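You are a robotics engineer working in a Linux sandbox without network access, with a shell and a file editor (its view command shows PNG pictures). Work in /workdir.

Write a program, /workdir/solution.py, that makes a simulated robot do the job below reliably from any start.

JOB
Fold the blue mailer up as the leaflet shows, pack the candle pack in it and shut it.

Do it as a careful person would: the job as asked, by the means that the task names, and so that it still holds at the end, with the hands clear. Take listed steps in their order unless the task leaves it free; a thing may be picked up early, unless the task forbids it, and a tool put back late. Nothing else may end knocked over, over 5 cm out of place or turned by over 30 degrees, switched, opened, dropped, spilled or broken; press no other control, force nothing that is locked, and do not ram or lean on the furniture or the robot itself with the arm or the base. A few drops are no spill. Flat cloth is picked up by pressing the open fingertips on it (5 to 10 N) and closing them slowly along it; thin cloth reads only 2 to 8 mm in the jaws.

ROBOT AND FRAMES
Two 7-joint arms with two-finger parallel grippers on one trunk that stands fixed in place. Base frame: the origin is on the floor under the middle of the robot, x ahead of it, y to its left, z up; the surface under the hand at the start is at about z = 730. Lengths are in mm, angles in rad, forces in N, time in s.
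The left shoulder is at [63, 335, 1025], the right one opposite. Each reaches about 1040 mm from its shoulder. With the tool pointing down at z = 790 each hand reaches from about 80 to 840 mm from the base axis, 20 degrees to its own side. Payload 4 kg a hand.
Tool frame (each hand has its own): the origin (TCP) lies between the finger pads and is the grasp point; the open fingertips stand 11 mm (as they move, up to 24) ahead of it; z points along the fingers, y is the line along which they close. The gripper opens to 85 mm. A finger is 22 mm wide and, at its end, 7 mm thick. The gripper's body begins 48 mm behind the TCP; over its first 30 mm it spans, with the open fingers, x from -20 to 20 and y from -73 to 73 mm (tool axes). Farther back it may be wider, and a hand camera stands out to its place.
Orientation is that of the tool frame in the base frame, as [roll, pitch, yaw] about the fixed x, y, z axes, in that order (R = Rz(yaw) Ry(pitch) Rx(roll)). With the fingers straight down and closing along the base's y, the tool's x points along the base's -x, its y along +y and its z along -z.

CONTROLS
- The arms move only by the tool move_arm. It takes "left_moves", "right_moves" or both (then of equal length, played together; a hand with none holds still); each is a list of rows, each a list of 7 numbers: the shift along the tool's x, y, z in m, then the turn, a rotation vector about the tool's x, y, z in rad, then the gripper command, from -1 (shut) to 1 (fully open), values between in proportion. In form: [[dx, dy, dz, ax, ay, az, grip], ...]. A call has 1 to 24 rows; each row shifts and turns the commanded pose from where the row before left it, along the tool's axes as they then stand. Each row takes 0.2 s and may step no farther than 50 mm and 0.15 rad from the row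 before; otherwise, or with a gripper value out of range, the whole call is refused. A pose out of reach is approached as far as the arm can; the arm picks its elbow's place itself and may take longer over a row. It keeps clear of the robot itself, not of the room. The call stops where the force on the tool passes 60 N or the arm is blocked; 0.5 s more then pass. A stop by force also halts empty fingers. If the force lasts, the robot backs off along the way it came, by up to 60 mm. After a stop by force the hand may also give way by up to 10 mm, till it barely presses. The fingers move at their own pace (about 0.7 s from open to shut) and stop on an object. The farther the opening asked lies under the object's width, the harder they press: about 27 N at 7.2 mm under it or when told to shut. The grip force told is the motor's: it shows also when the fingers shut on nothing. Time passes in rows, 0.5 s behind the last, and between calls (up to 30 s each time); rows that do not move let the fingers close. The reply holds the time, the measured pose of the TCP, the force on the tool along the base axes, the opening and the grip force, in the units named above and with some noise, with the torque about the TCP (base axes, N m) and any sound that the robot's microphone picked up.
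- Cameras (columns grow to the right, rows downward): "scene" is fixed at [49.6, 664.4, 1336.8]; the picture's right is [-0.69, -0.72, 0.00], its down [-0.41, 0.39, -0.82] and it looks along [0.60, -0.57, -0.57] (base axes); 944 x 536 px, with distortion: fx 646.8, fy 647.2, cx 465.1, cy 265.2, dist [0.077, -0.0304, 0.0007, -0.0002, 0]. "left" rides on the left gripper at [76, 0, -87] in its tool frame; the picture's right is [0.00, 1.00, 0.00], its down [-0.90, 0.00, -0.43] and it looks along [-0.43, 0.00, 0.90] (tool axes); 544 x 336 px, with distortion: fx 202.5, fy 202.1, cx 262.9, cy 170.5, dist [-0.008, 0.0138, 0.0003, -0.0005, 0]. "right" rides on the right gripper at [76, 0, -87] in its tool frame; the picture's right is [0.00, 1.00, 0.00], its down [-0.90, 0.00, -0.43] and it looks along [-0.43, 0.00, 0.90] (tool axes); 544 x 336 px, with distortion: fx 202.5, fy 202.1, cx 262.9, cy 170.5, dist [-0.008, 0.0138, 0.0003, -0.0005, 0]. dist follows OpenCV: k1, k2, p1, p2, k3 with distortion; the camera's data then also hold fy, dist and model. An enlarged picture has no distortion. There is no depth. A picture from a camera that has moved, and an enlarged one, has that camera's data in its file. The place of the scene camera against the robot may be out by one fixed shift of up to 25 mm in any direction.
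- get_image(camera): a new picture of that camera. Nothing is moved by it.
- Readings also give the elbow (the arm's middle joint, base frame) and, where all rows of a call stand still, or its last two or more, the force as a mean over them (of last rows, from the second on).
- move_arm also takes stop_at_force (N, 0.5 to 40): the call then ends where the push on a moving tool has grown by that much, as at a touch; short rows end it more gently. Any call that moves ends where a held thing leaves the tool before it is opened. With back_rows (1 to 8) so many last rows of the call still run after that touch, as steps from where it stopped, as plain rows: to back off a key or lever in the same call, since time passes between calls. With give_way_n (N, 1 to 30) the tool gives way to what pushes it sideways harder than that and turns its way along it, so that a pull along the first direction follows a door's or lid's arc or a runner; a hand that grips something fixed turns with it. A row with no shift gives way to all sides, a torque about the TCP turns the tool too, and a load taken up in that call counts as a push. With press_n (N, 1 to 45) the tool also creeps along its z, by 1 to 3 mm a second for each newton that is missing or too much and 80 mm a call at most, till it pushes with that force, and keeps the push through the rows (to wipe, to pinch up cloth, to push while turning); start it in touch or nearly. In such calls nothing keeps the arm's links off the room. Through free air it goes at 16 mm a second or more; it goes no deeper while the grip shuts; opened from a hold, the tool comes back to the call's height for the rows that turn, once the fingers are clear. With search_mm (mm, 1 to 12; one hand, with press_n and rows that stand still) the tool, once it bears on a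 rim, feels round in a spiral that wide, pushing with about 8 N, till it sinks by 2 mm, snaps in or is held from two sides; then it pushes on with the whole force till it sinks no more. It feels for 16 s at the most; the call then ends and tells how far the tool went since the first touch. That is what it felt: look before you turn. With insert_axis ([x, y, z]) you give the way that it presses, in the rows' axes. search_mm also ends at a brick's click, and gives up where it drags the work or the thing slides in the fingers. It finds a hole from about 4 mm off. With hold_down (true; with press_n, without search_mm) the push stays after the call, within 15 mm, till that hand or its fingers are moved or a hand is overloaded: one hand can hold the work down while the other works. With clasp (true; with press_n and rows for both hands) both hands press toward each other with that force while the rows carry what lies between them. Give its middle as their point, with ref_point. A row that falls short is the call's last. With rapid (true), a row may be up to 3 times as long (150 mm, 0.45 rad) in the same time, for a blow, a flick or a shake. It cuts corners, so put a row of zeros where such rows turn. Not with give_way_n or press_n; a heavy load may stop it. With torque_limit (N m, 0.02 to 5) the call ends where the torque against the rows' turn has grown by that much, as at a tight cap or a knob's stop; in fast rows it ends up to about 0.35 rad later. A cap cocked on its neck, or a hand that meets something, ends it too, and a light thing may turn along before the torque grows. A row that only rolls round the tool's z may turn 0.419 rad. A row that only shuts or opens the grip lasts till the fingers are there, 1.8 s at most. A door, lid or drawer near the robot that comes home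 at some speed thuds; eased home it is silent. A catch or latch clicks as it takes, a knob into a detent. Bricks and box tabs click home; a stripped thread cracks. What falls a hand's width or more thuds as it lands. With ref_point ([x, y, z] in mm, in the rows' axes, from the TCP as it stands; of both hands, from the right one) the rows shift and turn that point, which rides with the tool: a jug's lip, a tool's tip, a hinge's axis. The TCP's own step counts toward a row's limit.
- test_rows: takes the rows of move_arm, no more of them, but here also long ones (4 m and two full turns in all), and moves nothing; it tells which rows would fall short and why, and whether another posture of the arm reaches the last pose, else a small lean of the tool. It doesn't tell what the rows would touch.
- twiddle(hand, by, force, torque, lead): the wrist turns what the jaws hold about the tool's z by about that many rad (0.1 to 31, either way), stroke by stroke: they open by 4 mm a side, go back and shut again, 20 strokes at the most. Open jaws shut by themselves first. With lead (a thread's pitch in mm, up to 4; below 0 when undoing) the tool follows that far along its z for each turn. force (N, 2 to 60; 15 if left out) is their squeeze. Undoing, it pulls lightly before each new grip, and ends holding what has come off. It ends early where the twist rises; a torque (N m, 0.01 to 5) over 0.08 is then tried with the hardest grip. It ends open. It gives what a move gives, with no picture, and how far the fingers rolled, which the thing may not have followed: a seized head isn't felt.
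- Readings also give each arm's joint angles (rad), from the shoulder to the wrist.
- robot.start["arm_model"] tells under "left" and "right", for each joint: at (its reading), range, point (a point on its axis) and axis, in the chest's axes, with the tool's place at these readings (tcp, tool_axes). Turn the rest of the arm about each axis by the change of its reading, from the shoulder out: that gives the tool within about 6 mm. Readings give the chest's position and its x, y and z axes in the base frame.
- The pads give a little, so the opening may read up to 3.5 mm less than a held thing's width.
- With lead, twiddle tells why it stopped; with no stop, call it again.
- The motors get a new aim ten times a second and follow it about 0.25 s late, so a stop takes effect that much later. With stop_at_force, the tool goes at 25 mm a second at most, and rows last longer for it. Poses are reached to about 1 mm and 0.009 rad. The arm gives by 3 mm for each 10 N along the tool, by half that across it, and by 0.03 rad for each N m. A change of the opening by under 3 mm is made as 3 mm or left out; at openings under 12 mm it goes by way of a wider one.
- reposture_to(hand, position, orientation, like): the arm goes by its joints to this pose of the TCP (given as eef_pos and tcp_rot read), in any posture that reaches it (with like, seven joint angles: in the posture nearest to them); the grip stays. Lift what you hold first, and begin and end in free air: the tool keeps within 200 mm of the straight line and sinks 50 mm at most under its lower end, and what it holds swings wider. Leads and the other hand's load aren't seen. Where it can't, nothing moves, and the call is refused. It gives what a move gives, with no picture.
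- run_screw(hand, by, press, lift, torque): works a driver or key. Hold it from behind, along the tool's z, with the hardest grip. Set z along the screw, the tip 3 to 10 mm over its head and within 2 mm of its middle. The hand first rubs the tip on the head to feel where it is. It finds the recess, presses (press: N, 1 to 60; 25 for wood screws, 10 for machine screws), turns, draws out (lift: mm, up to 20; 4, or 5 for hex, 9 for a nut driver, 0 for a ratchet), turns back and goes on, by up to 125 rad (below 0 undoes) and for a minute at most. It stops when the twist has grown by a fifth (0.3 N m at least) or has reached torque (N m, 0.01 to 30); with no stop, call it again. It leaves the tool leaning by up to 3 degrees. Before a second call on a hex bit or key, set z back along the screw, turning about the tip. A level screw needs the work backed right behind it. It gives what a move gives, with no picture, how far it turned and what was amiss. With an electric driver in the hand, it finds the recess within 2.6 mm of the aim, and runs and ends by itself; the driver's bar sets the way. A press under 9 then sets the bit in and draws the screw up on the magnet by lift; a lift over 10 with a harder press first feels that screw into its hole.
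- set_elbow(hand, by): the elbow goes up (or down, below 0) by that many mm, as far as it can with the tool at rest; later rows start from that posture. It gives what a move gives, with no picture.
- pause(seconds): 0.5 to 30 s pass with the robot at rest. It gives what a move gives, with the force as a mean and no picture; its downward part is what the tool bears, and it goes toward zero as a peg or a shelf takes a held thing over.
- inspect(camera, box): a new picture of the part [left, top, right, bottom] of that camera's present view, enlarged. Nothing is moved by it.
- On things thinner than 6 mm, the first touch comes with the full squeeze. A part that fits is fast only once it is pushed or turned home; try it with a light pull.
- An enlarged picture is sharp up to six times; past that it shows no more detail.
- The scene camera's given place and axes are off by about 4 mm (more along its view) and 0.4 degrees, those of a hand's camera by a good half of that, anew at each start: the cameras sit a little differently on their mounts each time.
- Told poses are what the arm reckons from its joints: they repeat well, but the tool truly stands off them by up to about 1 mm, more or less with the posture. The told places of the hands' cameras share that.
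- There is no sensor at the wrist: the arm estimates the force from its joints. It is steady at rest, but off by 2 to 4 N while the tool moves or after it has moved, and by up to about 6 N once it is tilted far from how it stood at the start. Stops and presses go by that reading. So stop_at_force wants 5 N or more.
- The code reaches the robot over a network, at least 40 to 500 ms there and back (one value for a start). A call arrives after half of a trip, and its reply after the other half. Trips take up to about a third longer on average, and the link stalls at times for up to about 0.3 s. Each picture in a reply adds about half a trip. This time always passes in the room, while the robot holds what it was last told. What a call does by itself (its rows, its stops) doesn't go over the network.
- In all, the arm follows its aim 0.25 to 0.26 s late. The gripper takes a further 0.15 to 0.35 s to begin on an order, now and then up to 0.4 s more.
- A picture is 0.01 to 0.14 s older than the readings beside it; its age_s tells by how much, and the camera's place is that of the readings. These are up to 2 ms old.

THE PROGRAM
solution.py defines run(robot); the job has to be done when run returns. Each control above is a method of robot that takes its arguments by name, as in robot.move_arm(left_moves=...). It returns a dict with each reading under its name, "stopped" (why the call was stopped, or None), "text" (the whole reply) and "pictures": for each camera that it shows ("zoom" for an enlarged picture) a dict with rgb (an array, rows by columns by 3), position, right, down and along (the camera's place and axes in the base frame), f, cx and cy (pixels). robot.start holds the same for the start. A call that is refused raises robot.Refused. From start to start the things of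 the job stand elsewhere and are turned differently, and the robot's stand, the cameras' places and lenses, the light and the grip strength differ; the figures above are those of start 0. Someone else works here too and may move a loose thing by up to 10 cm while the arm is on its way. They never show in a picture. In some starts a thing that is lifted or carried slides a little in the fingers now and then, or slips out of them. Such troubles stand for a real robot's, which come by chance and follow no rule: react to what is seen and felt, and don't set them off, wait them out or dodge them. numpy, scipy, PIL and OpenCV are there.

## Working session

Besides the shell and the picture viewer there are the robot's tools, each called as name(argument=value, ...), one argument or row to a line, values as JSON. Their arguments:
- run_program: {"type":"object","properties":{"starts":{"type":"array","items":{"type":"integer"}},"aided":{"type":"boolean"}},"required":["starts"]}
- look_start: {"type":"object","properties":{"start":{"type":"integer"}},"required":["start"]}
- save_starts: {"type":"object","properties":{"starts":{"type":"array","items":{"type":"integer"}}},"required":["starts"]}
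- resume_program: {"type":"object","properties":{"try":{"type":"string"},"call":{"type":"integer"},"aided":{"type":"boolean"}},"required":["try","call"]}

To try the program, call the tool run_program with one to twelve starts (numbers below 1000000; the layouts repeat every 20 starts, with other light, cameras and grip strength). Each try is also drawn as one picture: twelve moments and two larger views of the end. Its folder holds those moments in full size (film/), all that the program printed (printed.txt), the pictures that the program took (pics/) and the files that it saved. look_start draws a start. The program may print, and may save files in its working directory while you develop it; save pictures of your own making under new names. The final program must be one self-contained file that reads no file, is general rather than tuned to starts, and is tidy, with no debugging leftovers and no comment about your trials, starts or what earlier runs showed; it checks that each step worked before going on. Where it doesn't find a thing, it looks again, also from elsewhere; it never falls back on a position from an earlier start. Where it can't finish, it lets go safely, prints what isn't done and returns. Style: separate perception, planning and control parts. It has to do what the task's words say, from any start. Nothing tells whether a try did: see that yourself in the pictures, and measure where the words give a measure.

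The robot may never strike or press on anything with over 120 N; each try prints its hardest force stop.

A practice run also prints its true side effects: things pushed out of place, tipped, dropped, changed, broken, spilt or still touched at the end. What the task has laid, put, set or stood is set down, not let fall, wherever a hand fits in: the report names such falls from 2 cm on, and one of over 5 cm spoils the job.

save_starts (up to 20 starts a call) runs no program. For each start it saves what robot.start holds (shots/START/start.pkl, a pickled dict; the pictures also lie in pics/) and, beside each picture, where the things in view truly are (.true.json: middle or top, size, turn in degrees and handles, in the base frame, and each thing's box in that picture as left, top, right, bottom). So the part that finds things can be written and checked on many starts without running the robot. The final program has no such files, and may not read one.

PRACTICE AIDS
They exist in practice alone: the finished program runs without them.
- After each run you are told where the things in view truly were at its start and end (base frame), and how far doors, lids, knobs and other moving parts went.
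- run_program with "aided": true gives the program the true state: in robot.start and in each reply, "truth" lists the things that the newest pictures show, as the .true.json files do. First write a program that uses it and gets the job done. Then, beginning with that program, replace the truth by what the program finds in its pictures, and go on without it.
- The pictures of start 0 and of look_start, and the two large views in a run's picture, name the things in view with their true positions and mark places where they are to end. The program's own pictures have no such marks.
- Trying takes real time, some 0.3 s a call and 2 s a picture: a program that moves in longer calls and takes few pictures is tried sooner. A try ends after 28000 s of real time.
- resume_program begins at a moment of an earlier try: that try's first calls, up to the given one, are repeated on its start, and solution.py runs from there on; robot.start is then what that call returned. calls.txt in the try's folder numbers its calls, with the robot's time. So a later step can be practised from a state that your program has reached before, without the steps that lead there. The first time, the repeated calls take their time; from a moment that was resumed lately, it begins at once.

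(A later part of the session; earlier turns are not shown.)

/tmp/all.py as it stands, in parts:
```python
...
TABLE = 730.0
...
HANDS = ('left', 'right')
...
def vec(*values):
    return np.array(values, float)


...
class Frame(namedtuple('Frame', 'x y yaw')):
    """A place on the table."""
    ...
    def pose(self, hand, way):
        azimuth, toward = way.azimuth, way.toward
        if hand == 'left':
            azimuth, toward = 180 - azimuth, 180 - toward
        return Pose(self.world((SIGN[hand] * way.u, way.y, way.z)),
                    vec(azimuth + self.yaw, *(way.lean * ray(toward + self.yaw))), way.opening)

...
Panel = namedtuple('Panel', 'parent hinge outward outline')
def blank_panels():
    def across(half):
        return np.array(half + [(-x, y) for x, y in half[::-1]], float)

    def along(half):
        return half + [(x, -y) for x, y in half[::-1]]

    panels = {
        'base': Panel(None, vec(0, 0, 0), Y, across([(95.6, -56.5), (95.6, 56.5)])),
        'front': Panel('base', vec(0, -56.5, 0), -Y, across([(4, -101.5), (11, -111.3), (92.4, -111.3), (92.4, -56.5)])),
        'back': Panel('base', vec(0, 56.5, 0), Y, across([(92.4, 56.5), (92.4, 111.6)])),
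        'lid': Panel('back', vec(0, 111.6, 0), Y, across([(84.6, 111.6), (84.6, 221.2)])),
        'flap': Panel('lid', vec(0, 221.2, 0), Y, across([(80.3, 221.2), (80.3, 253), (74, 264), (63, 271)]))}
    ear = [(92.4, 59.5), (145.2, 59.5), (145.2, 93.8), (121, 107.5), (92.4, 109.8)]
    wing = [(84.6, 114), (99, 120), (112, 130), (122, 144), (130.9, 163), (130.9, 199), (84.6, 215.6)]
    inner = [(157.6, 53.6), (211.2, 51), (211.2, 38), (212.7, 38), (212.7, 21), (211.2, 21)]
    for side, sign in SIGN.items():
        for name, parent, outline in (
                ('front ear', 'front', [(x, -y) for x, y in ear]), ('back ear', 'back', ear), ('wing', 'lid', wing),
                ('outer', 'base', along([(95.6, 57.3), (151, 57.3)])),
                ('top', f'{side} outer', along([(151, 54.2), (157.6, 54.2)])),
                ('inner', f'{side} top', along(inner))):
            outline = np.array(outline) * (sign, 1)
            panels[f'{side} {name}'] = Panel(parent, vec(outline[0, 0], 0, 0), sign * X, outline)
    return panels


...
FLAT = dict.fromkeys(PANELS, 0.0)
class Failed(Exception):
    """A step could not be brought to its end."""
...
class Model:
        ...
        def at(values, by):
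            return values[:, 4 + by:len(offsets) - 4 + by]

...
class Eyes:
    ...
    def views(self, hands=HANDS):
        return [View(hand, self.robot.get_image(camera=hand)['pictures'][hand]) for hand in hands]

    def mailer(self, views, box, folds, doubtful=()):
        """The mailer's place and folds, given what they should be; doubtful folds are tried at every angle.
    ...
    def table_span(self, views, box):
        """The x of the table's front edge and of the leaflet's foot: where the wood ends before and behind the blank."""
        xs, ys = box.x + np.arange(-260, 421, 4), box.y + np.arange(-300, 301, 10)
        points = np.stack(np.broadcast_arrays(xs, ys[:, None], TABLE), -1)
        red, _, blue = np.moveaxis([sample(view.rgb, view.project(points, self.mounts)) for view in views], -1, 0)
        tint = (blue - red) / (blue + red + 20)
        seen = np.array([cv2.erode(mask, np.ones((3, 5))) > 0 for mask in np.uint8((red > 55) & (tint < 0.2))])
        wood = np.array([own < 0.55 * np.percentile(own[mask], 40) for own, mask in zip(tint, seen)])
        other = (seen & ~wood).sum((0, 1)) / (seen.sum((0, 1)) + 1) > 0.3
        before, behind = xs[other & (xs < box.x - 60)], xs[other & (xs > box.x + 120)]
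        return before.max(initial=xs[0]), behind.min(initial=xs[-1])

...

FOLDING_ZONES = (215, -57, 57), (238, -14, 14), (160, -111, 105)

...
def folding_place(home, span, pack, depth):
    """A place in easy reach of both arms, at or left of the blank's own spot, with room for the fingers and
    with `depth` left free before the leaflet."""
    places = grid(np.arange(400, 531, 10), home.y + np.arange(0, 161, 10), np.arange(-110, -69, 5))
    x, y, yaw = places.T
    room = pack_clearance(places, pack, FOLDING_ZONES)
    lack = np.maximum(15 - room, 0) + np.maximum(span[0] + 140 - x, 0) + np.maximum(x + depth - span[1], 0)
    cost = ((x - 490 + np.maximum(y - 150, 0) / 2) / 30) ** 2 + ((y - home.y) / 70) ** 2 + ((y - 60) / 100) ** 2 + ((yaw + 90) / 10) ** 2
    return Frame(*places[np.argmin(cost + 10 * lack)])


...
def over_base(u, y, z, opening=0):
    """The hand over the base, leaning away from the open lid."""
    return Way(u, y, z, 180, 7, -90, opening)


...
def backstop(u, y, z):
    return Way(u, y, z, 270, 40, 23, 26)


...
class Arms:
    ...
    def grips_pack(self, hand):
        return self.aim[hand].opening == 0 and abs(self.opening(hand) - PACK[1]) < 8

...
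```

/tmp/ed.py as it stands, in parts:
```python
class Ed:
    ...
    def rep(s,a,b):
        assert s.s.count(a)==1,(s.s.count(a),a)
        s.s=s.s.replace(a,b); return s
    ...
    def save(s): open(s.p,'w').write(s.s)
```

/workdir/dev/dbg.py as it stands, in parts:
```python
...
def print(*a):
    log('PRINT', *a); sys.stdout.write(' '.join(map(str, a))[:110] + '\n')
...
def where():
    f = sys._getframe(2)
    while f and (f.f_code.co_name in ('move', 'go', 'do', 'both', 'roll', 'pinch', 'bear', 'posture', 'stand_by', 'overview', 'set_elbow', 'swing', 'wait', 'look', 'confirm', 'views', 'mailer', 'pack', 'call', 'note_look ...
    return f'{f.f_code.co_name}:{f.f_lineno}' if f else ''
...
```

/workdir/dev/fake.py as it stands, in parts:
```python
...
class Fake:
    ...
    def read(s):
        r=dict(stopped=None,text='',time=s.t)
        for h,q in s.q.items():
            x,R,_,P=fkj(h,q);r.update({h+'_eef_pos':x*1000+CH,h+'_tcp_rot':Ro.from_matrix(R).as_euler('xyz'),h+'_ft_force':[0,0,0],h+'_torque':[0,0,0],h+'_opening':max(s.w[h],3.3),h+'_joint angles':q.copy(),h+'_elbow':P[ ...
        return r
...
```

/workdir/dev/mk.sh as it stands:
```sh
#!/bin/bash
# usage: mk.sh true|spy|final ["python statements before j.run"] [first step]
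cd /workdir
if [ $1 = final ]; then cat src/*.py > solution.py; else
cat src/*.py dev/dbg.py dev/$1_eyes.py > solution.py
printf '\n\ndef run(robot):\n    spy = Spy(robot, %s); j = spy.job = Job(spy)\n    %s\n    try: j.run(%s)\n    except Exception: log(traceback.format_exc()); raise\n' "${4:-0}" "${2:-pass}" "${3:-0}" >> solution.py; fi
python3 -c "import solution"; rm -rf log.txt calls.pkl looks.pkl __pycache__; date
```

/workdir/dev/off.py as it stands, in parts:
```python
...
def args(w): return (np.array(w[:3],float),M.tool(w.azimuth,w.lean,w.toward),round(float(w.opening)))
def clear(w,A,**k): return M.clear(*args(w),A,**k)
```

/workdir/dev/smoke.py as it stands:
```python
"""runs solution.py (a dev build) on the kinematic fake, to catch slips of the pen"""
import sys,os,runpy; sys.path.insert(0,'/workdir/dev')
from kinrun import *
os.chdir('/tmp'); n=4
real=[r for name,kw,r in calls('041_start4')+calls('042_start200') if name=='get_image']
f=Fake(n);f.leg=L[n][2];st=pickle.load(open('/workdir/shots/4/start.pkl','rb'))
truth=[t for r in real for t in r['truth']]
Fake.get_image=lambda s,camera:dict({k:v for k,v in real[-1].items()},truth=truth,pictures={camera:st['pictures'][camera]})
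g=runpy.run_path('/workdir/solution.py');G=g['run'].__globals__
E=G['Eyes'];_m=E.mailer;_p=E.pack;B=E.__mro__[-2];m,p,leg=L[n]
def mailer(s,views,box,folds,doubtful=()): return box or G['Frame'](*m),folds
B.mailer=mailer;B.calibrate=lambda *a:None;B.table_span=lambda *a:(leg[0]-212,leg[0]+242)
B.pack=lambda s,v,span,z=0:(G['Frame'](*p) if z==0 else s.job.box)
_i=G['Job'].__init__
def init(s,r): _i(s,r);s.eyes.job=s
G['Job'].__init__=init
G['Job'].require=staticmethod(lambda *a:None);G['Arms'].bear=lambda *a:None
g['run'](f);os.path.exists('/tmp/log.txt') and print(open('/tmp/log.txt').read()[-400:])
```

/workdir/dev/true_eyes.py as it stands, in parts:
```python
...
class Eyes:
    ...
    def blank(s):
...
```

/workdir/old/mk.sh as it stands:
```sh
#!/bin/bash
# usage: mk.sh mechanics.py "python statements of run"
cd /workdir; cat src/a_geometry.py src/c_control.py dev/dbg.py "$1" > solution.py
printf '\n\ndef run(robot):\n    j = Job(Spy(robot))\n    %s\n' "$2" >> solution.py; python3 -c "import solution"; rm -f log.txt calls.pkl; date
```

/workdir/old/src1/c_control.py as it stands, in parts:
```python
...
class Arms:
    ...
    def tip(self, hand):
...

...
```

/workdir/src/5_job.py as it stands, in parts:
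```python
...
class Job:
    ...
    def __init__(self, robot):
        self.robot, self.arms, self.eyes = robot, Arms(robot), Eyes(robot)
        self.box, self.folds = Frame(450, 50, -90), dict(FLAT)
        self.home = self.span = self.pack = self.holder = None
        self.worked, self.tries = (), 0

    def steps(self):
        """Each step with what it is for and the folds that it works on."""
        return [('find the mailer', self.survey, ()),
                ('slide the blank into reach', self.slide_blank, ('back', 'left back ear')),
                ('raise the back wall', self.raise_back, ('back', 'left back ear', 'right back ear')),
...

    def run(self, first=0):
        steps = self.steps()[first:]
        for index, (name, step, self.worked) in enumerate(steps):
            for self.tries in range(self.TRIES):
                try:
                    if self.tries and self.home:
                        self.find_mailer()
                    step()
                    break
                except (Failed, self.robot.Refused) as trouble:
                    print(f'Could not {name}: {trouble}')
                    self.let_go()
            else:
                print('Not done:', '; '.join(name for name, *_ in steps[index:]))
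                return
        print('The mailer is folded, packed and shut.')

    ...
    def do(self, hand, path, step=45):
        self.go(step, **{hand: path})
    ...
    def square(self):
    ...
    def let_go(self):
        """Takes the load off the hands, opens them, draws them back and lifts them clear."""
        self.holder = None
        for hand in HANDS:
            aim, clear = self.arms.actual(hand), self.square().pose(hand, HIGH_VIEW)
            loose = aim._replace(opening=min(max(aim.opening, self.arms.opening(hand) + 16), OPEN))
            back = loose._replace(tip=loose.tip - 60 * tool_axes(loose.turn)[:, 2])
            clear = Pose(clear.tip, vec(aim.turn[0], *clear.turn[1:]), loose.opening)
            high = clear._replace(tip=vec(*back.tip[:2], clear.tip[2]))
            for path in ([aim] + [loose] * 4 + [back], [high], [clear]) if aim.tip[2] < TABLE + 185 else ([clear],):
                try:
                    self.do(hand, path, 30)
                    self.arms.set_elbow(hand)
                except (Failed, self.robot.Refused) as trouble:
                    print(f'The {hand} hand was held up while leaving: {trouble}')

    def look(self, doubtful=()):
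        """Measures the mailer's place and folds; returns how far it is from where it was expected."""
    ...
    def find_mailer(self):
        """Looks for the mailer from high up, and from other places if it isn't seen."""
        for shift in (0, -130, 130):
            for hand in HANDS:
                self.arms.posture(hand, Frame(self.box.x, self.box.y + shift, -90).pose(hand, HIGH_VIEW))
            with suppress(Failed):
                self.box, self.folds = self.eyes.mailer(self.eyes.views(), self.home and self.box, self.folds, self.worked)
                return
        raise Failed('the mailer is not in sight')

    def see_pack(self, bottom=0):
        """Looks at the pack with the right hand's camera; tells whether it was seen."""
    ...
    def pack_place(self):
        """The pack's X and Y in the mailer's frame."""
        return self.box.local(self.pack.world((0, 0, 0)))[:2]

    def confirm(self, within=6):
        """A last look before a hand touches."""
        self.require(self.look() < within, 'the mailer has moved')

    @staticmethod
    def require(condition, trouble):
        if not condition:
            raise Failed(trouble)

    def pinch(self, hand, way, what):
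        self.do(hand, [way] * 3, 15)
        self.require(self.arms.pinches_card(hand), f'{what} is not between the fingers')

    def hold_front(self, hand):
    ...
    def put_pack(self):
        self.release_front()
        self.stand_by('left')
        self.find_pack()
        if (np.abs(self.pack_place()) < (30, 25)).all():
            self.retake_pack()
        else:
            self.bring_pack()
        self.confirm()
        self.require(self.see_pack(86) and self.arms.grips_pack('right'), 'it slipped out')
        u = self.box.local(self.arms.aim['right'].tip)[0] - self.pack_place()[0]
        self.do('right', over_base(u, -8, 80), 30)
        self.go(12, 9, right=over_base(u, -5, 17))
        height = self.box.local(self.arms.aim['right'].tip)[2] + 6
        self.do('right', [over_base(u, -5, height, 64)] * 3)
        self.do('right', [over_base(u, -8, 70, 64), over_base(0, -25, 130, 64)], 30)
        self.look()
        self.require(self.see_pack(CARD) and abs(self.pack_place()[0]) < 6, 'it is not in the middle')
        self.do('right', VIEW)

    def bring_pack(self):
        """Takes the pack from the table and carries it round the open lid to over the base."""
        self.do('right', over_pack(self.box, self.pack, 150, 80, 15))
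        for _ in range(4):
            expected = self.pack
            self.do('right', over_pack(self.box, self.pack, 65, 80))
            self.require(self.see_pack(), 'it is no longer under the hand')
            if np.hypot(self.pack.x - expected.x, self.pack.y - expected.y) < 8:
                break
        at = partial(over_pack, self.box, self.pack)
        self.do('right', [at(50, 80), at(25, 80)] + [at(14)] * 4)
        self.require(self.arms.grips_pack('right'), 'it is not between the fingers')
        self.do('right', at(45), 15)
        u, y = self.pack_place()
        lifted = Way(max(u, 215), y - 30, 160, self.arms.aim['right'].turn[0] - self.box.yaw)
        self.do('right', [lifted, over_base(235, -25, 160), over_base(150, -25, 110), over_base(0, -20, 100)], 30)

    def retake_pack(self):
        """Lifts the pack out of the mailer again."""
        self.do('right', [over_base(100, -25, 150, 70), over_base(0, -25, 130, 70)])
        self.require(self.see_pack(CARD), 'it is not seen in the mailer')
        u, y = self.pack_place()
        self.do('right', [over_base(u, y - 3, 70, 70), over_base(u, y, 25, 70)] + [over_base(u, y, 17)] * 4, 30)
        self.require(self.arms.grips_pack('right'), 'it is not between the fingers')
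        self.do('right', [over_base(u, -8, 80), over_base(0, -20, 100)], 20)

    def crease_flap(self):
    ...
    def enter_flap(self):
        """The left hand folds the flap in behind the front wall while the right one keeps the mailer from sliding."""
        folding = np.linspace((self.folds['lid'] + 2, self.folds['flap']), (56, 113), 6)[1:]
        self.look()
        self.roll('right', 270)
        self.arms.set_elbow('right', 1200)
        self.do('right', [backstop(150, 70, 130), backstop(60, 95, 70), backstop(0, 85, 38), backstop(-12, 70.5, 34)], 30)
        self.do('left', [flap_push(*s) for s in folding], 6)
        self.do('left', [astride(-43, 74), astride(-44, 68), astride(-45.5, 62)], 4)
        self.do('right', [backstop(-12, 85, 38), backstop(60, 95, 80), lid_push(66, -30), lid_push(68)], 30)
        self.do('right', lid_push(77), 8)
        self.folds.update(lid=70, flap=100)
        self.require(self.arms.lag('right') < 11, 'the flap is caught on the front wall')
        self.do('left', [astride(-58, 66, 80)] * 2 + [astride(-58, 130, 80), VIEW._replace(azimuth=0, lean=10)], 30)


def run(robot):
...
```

```bash
cd /workdir && grep -l "raise the front wall: the mailer has moved" runs/04[4-8]_*/log.txt; for f in $(grep -l "raise the front wall: the mailer has moved" runs/04[4-6]_*/log.txt); do grep -B9 -A1 "raise the front wall: the mailer has moved" $f | cut -c1-220; done; echo; grep -h -A2 "look raise_front" runs/048*/log.txt | grep -vE "^--" | cut -c1-200 | head -24; python3 -m pyflakes --version 2>&1 | head -1; cat src/*.py | awk 'length>120{print NR": "length}'
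```

```text
runs/044_start206/log.txt
runs/047_start1001/log.txt
[65] raise_front:1100 repo t=175 R(211,-27,190) F(-2,-3,2) q[-37,71,-103,106,59,68,109,1168] 
   look raise_front:1101 [487.3  97.  -90.7] moved [0.2 0.3 0. ] q0.90 0.3s err[0.1 0.6 0.1] 
[68] raise_front:1104  t=178 L(47,-79,71) F(1,1,1) w85.0 q[-16,61,-78,116,71,68,-4,1232] R(75,10,95) F(-1,-0,1) q[-21,78,-87,106,81,47,94,1120] 
   look raise_front:1105 [487.4  96.9 -90.8] moved [ 0.1  0.1 -0. ] q0.76 0.2s err[0.2 0.8 0.1] 
[71] raise_front:1106  t=181 R(15,18,15) F(-2,-3,2) q[-12,84,-79,100,92,41,89,1073] -> bm=(-7,-2,1|1,0) bw=85
[72] raise_front:1107  t=182 R(16,17,4) F(-0,-3,27) q[-12,86,-78,102,95,40,87,1061] 
[73] raise_front:1108  t=184 R(16,17,5) F(2,-1,41) q[-12,86,-78,102,96,39,86,1061] 
[74] raise_front:1108  t=185 R(16,17,5) F(1,1,42) q[-13,86,-77,102,97,39,85,1060] 
   look raise_front:1109 [486.5 105.  -90.1] moved [-8.1 -1.1  0.6] q0.77 0.2s err[-1.3  0.2 -0.1] 
PRINT Could not raise the front wall: the mailer has moved
[77] let_go:933  t=189 L(40,-80,130) F(1,0,0) w85.0 q[-18,57,-85,113,63,74,1,1262] 

   look raise_front:1123 [425.4 115.7 -87.5] moved [-0.1  0.3 -0. ] q0.91 0.2s err[-1.1  0.4  0.1] 
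[71] raise_front:1126  t=151 L(48,-81,71) F(-0,-2,2) w85.0 q[-15,55,-78,127,70,62,-17,1269] R(74,-13,97) F(2,0,2) q[-17,71,-84,119,93,42,74,1165] 
   look raise_front:1127 [425.6 115.7 -87.4] moved [-0.   0.2  0. ] q0.81 0.2s err[-1.   0.7  0.1] 
[74] raise_front:1128  t=153 R(15,18,14) F(-0,1,2) q[-7,78,-72,107,95,34,78,1115] -> bm=(1,-1,1|0,0) bw=84
[75] raise_front:1129  t=154 R(16,17,5) F(4,1,32) q[-8,80,-71,108,100,32,75,1106] 
   look raise_front:1131 [424.8 117.2 -87.6] moved [-1.6 -0.7 -0.1] q0.66 0.1s err[-2.7 -0.3 -0.1] 
[80] raise_front:1132  t=158 L(48,-68,1) F(1,-11,7) w85.0 q[-12,64,-68,128,83,58,-21,1216] -> bm=(2,0,1|-0,0)
[81] raise_front:1133  t=161 L(47,-74,2) F(0,-1,0) w85.0 q[-11,63,-67,129,84,58,-24,1221] -> bm=(2,1,1|-0,0) fw=10
   look raise_front:1123 [420.9 202.2 -94.5] moved [-0.  -0.3  0. ] q0.92 0.3s err[ 0.4 -0.1 -0.1] 
[104] raise_front:1126  t=206 L(49,-81,72) F(-1,1,1) w85.0 q[-35,52,-78,134,70,56,5,1290] R(74,-13,98) F(1,0,0) q[-1,72,-83,115,105,49,50,1164] 
   look raise_front:1127 [421.  202.8 -94.5] moved [-0.6  0.1  0. ] q0.85 0.2s err[-0.2 -0.  -0. ] 
[107] raise_front:1128  t=208 R(15,19,16) F(1,-0,0) q[5,82,-76,101,108,43,58,1090] -> bw=85
[108] raise_front:1129  t=209 R(16,17,4) F(3,2,26) q[5,83,-75,103,113,42,55,1080] 
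   look raise_front:1131 [421.2 204.4 -94.4] moved [-1.6  0.   0.1] q0.72 0.2s err[-1.6  0.2 -0.1] 
[113] raise_front:1132  t=213 L(48,-68,1) F(-2,-8,4) w85.0 q[-29,61,-66,134,85,53,-3,1234] 
[114] raise_front:1133  t=217 L(49,-75,3) F(-1,-0,1) w85.0 q[-29,60,-65,136,87,53,-6,1239] -> bm=(1,0,1|-1,0) fw=10
   look raise_front:1123 [472.6 161.1 -85.4] moved [ 0.3  0.2 -0.1] q0.91 0.2s err[-0.  -0.4 -0.1] 
[69] raise_front:1126  t=154 L(47,-79,72) F(-0,-2,2) w85.0 q[-24,59,-79,123,71,66,-7,1249] R(74,-13,96) F(2,0,-1) q[-12,75,-84,106,84,44,89,1142] 
   look raise_front:1127 [472.6 161.8 -85.3] moved [-0.7  0.   0.1] q0.91 0.2s err[-0.6 -0.4 -0.1] 
[72] raise_front:1128  t=156 R(14,18,16) F(2,1,-0) q[-3,86,-80,92,87,43,96,1062] -> bw=85
[73] raise_front:1129  t=158 R(16,16,5) F(4,-0,25) q[-4,87,-78,94,89,40,95,1056] 
   look raise_front:1131 [472.1 162.1 -85.4] moved [-0.3 -0.5 -0.1] q0.72 0.2s err[-1.  -1.  -0.2] 
[79] raise_front:1132  t=162 L(48,-68,1) F(1,-10,4) w85.0 q[-22,67,-70,123,82,62,-11,1195] 
[80] raise_front:1133  t=166 L(47,-73,3) F(-0,-3,2) w85.0 q[-21,66,-70,125,83,61,-13,1202] -> bm=(1,2,1|0,0) fw=12
python3.13: No module named pyflakes
113: 121
444: 121
492: 137
962: 123
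1356: 122
```

```bash
cd /workdir && mkdir -p old/src4 && cp src/* old/src4/ && cd dev && python3 - <<'E'
from ed import Ed
e=Ed('src/5_job.py')
e.rep("""        self.box, self.folds = Frame(450, 50, -90), dict(FLAT)
        self.home = self.span = self.pack = self.holder = None
""","""        self.box, self.folds = MIDDLE_OF_REACH, dict(FLAT)
        self.home = self.span = self.pack = self.holder = self.way_back = None
""")
e.rep("""    def run(self, first=0):
        steps = self.steps()[first:]
""","""    def run(self):
        steps = self.steps()
""")
e.rep("""        self.holder = None
        for hand in HANDS:
            aim, clear""","""        self.holder = None
        if self.way_back and self.arms.grips_pack('right'):
            with suppress(Failed, self.robot.Refused):
                aim = self.arms.aim['right']
                self.do('right', [aim._replace(tip=vec(*aim.tip[:2], TABLE + 160)), *self.way_back], 30)
        for hand in HANDS:
            aim, clear""")
e.rep('''"""Takes the load off the hands, opens them, draws them back and lifts them clear."""''','''"""Puts the pack back if it is held, then opens the hands, draws them back and lifts them clear."""''')
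e.rep("""            with suppress(Failed):
                self.box, self.folds = self.eyes.mailer(self.eyes.views(), self.home and self.box, self.folds, self.worked)
                return
""","""            with suppress(Failed):
                last_seen = self.box if self.home else None
                self.box, self.folds = self.eyes.mailer(self.eyes.views(), last_seen, self.folds, self.worked)
                return
""")
e.rep("""    @staticmethod
    def require(""","""    def close_in(self, hand, path):
        \"\"\"Goes to a pose at the mailer and follows it if it is moved meanwhile.\"\"\"
        for _ in range(3):
            self.do(hand, path, 30)
            if self.look() < 6:
                return
            path = path[-1:]
        raise Failed('the mailer keeps moving')

    @staticmethod
    def require(""")
e.rep("""            self.bring_pack()
        self.confirm()
        self.require(self.see_pack(86)""","""            self.bring_pack()
        self.require(self.see_pack(86)""")
e.rep("""        self.do('right', [lifted, over_base(235, -25, 160), over_base(150, -25, 110), over_base(0, -20, 100)], 30)
""","""        beside = over_base(235, -25, 160)
        self.way_back = [self.box.pose('right', beside), self.box.pose('right', lifted), at(45), at(20), at(15)]
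        self.close_in('right', [lifted, beside])
        self.close_in('right', [over_base(150, -25, 110), over_base(0, -20, 100)])
""")
e.rep("""        self.do('right', [over_base(u, -8, 80), over_base(0, -20, 100)], 20)
""","""        self.close_in('right', [over_base(u, -8, 80), over_base(0, -20, 100)])
""")
e.rep("""        self.do('right', [backstop(150, 70, 130), backstop(60, 95, 70), backstop(0, 85, 38), backstop(-12, 70.5, 34)], 30)
""","""        self.do('right', [backstop(*s) for s in ((150, 70, 130), (60, 95, 70), (0, 85, 38), (-12, 70.5, 34))], 30)
""")
e.save()
e=Ed('src/3_planning.py')
e.rep("""    cost = ((x - 490 + np.maximum(y - 150, 0) / 2) / 30) ** 2 + ((y - home.y) / 70) ** 2 + ((y - 60) / 100) ** 2 + ((yaw + 90) / 10) ** 2
    return Frame(*places[np.argmin(cost + 10 * lack)])
""","""    easiest_x = 490 - np.maximum(y - 150, 0) / 2
    strain = np.square([(x - easiest_x) / 30, (y - home.y) / 70, (y - 60) / 100, (yaw + 90) / 10]).sum(0)
    return Frame(*places[np.argmin(strain + 10 * lack)])
""")
e.rep("""FOLDING_ZONES = ""","""MIDDLE_OF_REACH = Frame(450, 50, -90)
FOLDING_ZONES = """)
e.save()
e=Ed('src/1_geometry.py')
e.rep("""    panels = {
        'base': Panel(None, vec(0, 0, 0), Y, across([(95.6, -56.5), (95.6, 56.5)])),
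        'front': Panel('base', vec(0, -56.5, 0), -Y, across([(4, -101.5), (11, -111.3), (92.4, -111.3), (92.4, -56.5)])),
""","""    notched = [(4, -101.5), (11, -111.3), (92.4, -111.3), (92.4, -56.5)]
    panels = {
        'base': Panel(None, vec(0, 0, 0), Y, across([(95.6, -56.5), (95.6, 56.5)])),
        'front': Panel('base', vec(0, -56.5, 0), -Y, across(notched)),
""").save()
e=Ed('src/2_perception.py')
e.rep('''"""The x of the table's front edge and of the leaflet's foot: where the wood ends before and behind the blank."""''','''"""The x of the table's edge and of the leaflet's foot: where the wood ends before and behind the blank."""''').save()
s=open('/workdir/dev/mk.sh').read()
s=s.replace("try: j.run(%s)","j.steps = lambda all=j.steps(): all[%s:]\\n    try: j.run()")
open('/workdir/dev/mk.sh','w').write(s)
s=open('/workdir/dev/dbg.py').read().replace("'note_look', 'see_pack')","'note_look', 'see_pack', 'close_in')")
open('/workdir/dev/dbg.py','w').write(s)
E
cd .. && cat src/*.py | awk 'length>120{print NR": "length}'; cat > dev/unused.py <<'E'
import ast,re,sys
src=open('/tmp/all.py').read();T=ast.parse(src)
names=set()
for n in ast.walk(T):
    if isinstance(n,(ast.FunctionDef,ast.ClassDef)): names.add(n.name)
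    if isinstance(n,ast.Name) and isinstance(n.ctx,ast.Store): names.add(n.id)
    if isinstance(n,ast.Attribute) and isinstance(n.ctx,ast.Store): names.add(n.attr)
    if isinstance(n,ast.alias): names.add(n.asname or n.name)
used=[n.id for n in ast.walk(T) if isinstance(n,ast.Name) and isinstance(n.ctx,ast.Load)]+[n.attr for n in ast.walk(T) if isinstance(n,ast.Attribute) and isinstance(n.ctx,ast.Load)]
print('unused',sorted(n for n in names if n not in used))
for f in ast.walk(T):
    if isinstance(f,ast.FunctionDef):
        L={n.id for n in ast.walk(f) if isinstance(n,ast.Name) and isinstance(n.ctx,ast.Load)}
        S={n.id for n in ast.walk(f) if isinstance(n,ast.Name) and isinstance(n.ctx,ast.Store)}|{a.arg for a in f.args.args}
        if S-L-{'_','self'}: print(f.name,S-L-{'_','self'})
E
python3 dev/scan.py | grep -E "pack|close_in|^t |Error"; python3 dev/unused.py; dev/mk.sh spy && python3 dev/smoke.py | tail -2
```

```text
bring_pack:1278 r leg 2:20 8:14 12:3 13:15
bring_pack:1283 r leg 2:20 8:14 12:3 13:15
bring_pack:1283 r leaf 14:6
t 514.1999999999998
unused ['_', '__init__']
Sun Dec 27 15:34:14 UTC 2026
PRINT The mailer is folded, packed and shut.
```

```bash
cd /workdir; grep -E "mounts|span" runs/048_start3003/log.txt; grep -n -B6 -A26 "release_front" runs/048_start3003/log.txt | grep -A34 "roll_side" | tail -40 | cut -c1-190
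```

```text
   mounts [-0.6 -1.1 -2.  -0.3 -0.   0.1  1.7  0.  -0.6  0.1 -0.1  0.1]
   span [246.2 706.2]
183-[212] tuck_side:1230  t=385 R(92,-0,10) F(1,0,1) w28.1 q[11,73,-71,85,79,73,92,1154] -> riw=102 rwt=77
184-[213] tuck_side:1231  t=387 R(86,0,64) F(1,1,1) q[11,72,-76,73,68,83,104,1163] 
185-[214] tuck_side:1232  t=389 R(83,1,52) F(-2,0,12) q[12,72,-75,73,69,81,103,1157] heard: click, click -> bm=(1,-1,1|-0,0) fw=89 riw=90 rwt=89
186-[215] tuck_side:1233  t=390 R(211,-29,190) F(1,2,1) q[-30,72,-101,99,58,69,114,1163] -> bm=(1,-2,2|-0,0) bw=89 fw=90
187-[216] roll_side:1179  t=391 L(56,-57,38) F(0,-2,3) w2.9 q[-47,83,-88,121,78,57,15,1084] -> bm=(2,-1,1|-0,0)
188-   look roll_side:1182 [494.1 132.6 -86.4] moved [ 1.   0.5 -0.7] q0.89 0.3s err[-0.1  1.1 -0. ] 
189:[219] release_front:1013  t=396 L(210,-30,190) F(-1,1,-2) q[-66,77,-108,103,52,82,44,1126] -> bm=(0,-1,1|-1,0)
190-[220] put_pack:1237  t=396 L(211,-17,190) F(-1,-1,-1) q[-63,78,-108,99,52,85,49,1121] 
191-[221] find_pack:976 repo t=401 R(384,-21,190) F(0,2,1) q[-51,76,-105,98,54,79,39,1136] 
192-[222] find_pack:976 set_ t=402 R(384,-21,190) F(2,2,-0) q[-53,71,-100,98,50,74,43,1167] 
193-   pack find_pack:977 [ 496.4 -150.7   -4.9] clear err[0.4 0.3 0.1]
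194-[224] bring_pack:1257  t=405 R(283,-15,150) F(2,2,-1) w79.9 q[-25,66,-96,110,78,79,88,1200] 
195-[225] bring_pack:1260  t=407 R(284,-15,66) F(1,0,2) w79.9 q[-17,74,-86,98,75,84,95,1144] 
196-   pack bring_pack:1261 [ 496.6 -151.4   -4.6] clear err[ 0.6 -0.4  0.4]
197-[227] bring_pack:1265  t=409 R(284,-15,21) F(2,-0,7) w54.7 q[-17,78,-83,99,79,82,95,1121] -> cp=(284,-16,18|-99,0)
198-[228] bring_pack:1267  t=411 R(284,-15,50) F(1,2,-2) w54.7 q[-17,75,-85,98,76,83,96,1142] -> cp=(284,-16,46|-99,0)
199-[229] bring_pack:1270  t=416 R(26,-22,106) F(2,1,-2) w54.7 q[21,63,-68,73,65,78,7,1218] -> cp=(26,-21,102|-180,7)
200-[230] bring_pack:1270  t=418 R(1,-20,104) F(0,1,-1) w54.7 q[25,65,-67,69,65,79,8,1210] -> cp=(0,-20,100|-180,7)
201-   look put_pack:1243 [495.  132.5 -86.9] moved [ 0.1  0.9 -0.5] q0.90 0.2s err[0.7 1.7 0.2] 
202-   pack put_pack:1244 [472.8 130.7  93.7] clear err[-1.2 -0.3 -0.3]
203-[234] put_pack:1246  t=419 R(-1,-9,83) F(0,-0,-1) w54.7 q[25,67,-65,67,66,78,8,1197] -> cp=(-1,-9,80|180,7)
204-[235] put_pack:1247  t=422 R(-0,-6,28) F(1,2,-2) w54.7 q[25,71,-63,69,69,73,6,1168] stopped in row 6 (right hand): the force on the tool changed by as much as was asked; the commanded po
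205-[236] put_pack:1249  t=424 R(-1,-5,29) F(0,2,1) w64.4 q[25,71,-63,68,69,73,7,1166] -> cp=(-1,-6,21|180,0)
206-[237] put_pack:1250  t=426 R(0,-25,130) F(1,1,0) w64.4 q[25,63,-67,67,63,81,8,1223] 
207-   look put_pack:1251 [495.  132.9 -86.9] moved [-0.3  0.   0. ] q0.89 0.3s err[ 0.8  1.7 -0.3] 
208-   pack put_pack:1252 [489.8 132.6  93.1] clear err[ 0.8 -0.4  0.1]
209-[241] put_pack:1253  t=428 R(209,-31,190) F(2,2,0) q[-32,66,-95,101,53,62,27,1201] 
210-[242] hold_front:1002  t=429 L(211,-18,190) F(0,-1,-1) q[-63,77,-107,99,52,85,49,1122] 
211-   look hold_front:1003 [494.7 133.6 -86.9] moved [-0.7 -0.3 -0. ] q0.87 0.2s err[ 0.2  1.3 -0.2] 
212-[245] hold_front:1004  t=431 L(86,-56,92) F(-1,0,0) w29.9 q[-52,79,-95,119,67,63,23,1114] 
213-   look hold_front:1005 [494.7 133.9 -86.9] moved [-0.3  0.1 -0. ] q0.88 0.2s err[-0.2  1.3 -0.3] 
214-[248] hold_front:1006  t=432 L(58,-57,40) F(0,0,-0) w29.9 q[-47,82,-88,120,76,58,17,1087] 
215-[249] hold_front:1007  t=434 L(58,-57,39) F(1,-0,-0) w2.9 q[-47,82,-88,120,76,58,17,1087] -> bm=(1,-1,1|-0,0) cp=(1,-5,21|180,0)
--
219-[254] crease_flap:1285  t=439 L(58,-57,39) F(1,-3,9) w2.9 q[-27,83,-87,106,77,58,14,1085] -> bm=(0,-1,1|-0,0)
220-[255] crease_flap:1287  t=441 R(45,57,189) F(1,2,0) w40.0 q[-14,69,-88,70,55,75,35,1185] 
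221-[256] crease_flap:1288  t=443 R(46,57,189) F(1,3,1) w2.9 q[-14,68,-88,70,54,75,35,1186] -> bm=(1,-1,1|-0,0) lid=0
222-[257] crease_flap:1289  t=446 R(45,49,174) F(8,0,5) w2.9 q[-11,71,-65,134,165,82,-40,1169] -> bm=(1,0,1|1,0) bw=88 cp=(1,-4,21|180,0) lid=-4 tf=74
223-[258] crease_flap:1291  t=448 R(45,49,189) F(1,2,2) w3.2 q[-21,60,-84,95,72,53,19,1241] -> bm=(1,0,1|-0,0) bw=90 lid=0 tf=20
224-[259] crease_flap:1293  t=451 R(210,-32,240) F(-0,2,-1) q[-45,65,-100,91,45,75,41,1205] -> bm=(1,0,2|-0,0)
```

```bash
cd /workdir && cat > /tmp/inject.py <<'E'


def inject(j):
    j.box=Frame(494.1,132.6,-86.4); j.home=Frame(427,18,5.6); j.span=(246.2,706.2); j.holder='left'; j.pack=Frame(496.4,-150.7,-4.9)
    j.eyes.mounts=vec(-0.6,-1.1,-2.,-0.3,0,0.1,1.7,0,-0.6,0.1,-0.1,0.1)
    j.folds.update({f'{h} {p}':90 for h in HANDS for p in ('outer','top','inner','front ear','back ear')}); j.folds.update(back=90,front=90)
    see,close=j.see_pack,j.close_in
    def see_pack(bottom=0): return see(bottom) and not (bottom==86 and j.tries==0)
    def close_in(hand,path):
        close(hand,path)
        if j.tries==1 and j.arms.aim['right'].opening==0 and path[-1].u>200:
            a=j.arms.aim['right']; j.do('right',[a._replace(opening=60)]*3+[a]*4)
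    j.see_pack,j.close_in=see_pack,close_in
    G=globals(); old=G['astride']
    G['astride']=lambda y,z,opening=66: old(y-(11 if j.tries==0 and y>-52 else 0),z,opening)
E
dev/mk.sh spy "inject(j)" 8 216 && cat /tmp/inject.py >> solution.py && python3 -c "import solution" && rm -rf log.txt calls.pkl looks.pkl __pycache__; tail -28 solution.py | head -10; sed -n 214,218p runs/048_start3003/calls.txt | cut -c1-150; grep -c . runs/048_start3003/calls.txt
```

```text
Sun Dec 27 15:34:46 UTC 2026
        span = super().table_span(views, box); log('   span', np.array(span)); return span
    def pack(s, view, span, bottom=0):
        r = s.robot; r.note_look('pack', [view.name], bottom=bottom, span=span, mounts=s.mounts); got = clear = super().pack(view, span, bottom); t = r.all.get('candle pack')
        log('   pack', where(), got and np.array(got), 'clear' if clear else 'UNCLEAR', got and t and f"err{vec(got.x - t['centre'][0], got.y - t['centre'][1], (got.yaw - t['yaw'] + 90) % 180 - 90)}")
        return got


def run(robot):
    spy = Spy(robot, 216); j = spy.job = Job(spy)
    inject(j)
214 388.6 s move_arm
215 390.5 s move_arm
216 391.3 s move_arm
217 391.4 s get_image
218 391.5 s get_image
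296
```

resume_program(
  try="runs/048_start3003",
  call=216,
  aided=true,
)

```text
start 3003: the program ran to its end; ended at 815 s after 226 calls; force stops 0; side effects: none; picture: runs/049_start3003/film.png
truly, at the start (base frame, mm): blue mailer middle [426.0, 18.0, 731.0], turned 6.0 degrees; candle pack middle [496.0, -152.0, 748.0], turned 175.0 degrees; blue mailer inside top [426.0, 22.0, 733.0], turned 6.0 degrees; cooker leg middle [460.0, -315.0, 798.0], turned -90.0 degrees; cooker leg middle [505.0, -315.0, 798.0], turned -90.0 degrees; cooker leg middle [550.0, -315.0, 798.0], turned -90.0 degrees; cooker leg middle [595.0, -315.0, 798.0], turned -90.0 degrees; blue mailer right lid wing middle [514.0, 195.0, 731.0], turned to 0.0 degrees (shut 90.0, open 0.0); blue mailer lid middle [410.0, 184.0, 731.0], turned to -0.0 degrees (shut 90.0, open 0.0); blue mailer right back ear middle [535.0, 112.0, 731.0], turned to 0.0 degrees (shut 90.0, open 0.0); blue mailer tuck flap middle [402.0, 262.0, 731.0], turned to -0.0 degrees (shut 90.0, open 0.0); blue mailer back wall middle [418.0, 102.0, 731.0], turned to -0.0 degrees (shut 90.0, open 0.0); wick knob middle [377.0, -355.0, 739.0], turned 90.0 degrees; link bar middle [512.0, 413.0, 748.0], turned -90.0 degrees; blue mailer right outer wall middle [549.0, 30.0, 731.0], turned to -0.0 degrees (shut 90.0, open 0.0); blue mailer right wall top middle [580.0, 33.0, 731.0], turned to 0.0 degrees (shut 90.0, open 0.0)
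truly, at the end (base frame, mm): blue mailer middle [590.0, 6.0, 731.0], turned -97.0 degrees; candle pack middle [585.0, 4.0, 751.0], turned 83.0 degrees; cooker leg middle [550.0, -315.0, 798.0], turned -90.0 degrees; cooker leg middle [595.0, -315.0, 798.0], turned -90.0 degrees; cooker leg middle [505.0, -315.0, 798.0], turned -90.0 degrees; cooker leg middle [460.0, -315.0, 798.0], turned -90.0 degrees; blue mailer right wall top middle [579.0, -87.0, 787.0], turned to 88.6 degrees (shut 90.0, open 0.0); blue mailer right lid wing middle [575.0, -79.0, 788.0], turned to 88.2 degrees (shut 90.0, open 0.0); blue mailer left wall top middle [601.0, 98.0, 787.0], turned to 89.9 degrees (shut 90.0, open 0.0); blue mailer left lid wing middle [595.0, 91.0, 788.0], turned to 88.2 degrees (shut 90.0, open 0.0); blue mailer right outer wall middle [578.0, -90.0, 759.0], turned to 89.5 degrees (shut 90.0, open 0.0); blue mailer left front ear middle [570.0, 101.0, 757.0], turned to 89.5 degrees (shut 90.0, open 0.0); blue mailer left outer wall middle [601.0, 101.0, 759.0], turned to 89.5 degrees (shut 90.0, open 0.0); blue mailer tuck flap middle [520.0, 14.0, 818.0], turned to 40.0 degrees (shut 90.0, open 0.0); blue mailer lid middle [594.0, 5.0, 806.0], turned to 67.4 degrees (shut 90.0, open 0.0); link bar middle [512.0, 413.0, 748.0], turned -90.0 degrees
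truly, parts that move: blue mailer right lid wing turns from 90 (shut) to 0 (open) degrees: 0 at the start, 0 to 95.7 on the way, 88.2 at the end; blue mailer lid turns from 90 (shut) to 0 (open) degrees: -0 at the start, -3.8 to 87.2 on the way, 67.4 at the end; blue mailer right back ear turns from 90 (shut) to 0 (open) degrees: 0 at the start, -13.4 to 160.6 on the way, 89.5 at the end; blue mailer tuck flap turns from 90 (shut) to 0 (open) degrees: -0 at the start, -0 to 91 on the way, 40 at the end; blue mailer back wall turns from 90 (shut) to 0 (open) degrees: -0 at the start, -0 to 147.9 on the way, 91.4 at the end; blue mailer right outer wall turns from 90 (shut) to 0 (open) degrees: -0 at the start, -0.1 to 90.2 on the way, 89.5 at the end; blue mailer right wall top turns from 90 (shut) to 0 (open) degrees: 0 at the start, 0 to 98.8 on the way, 88.6 at the end; blue mailer left lid wing turns from 90 (shut) to 0 (open) degrees: 0 at the start, -7.7 to 96.1 on the way, 88.2 at the end
Could not put the candle pack in: it slipped out
Could not put the candle pack in: it slipped out
Could not fold the wings and shut the lid: the lid does not go down
Could not fold the wings and shut the lid: the lid does not go down
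Could not fold the wings and shut the lid: the lid does not go down
Could not fold the wings and shut the lid: the lid does not go down
Not done: fold the wings and shut the lid
```

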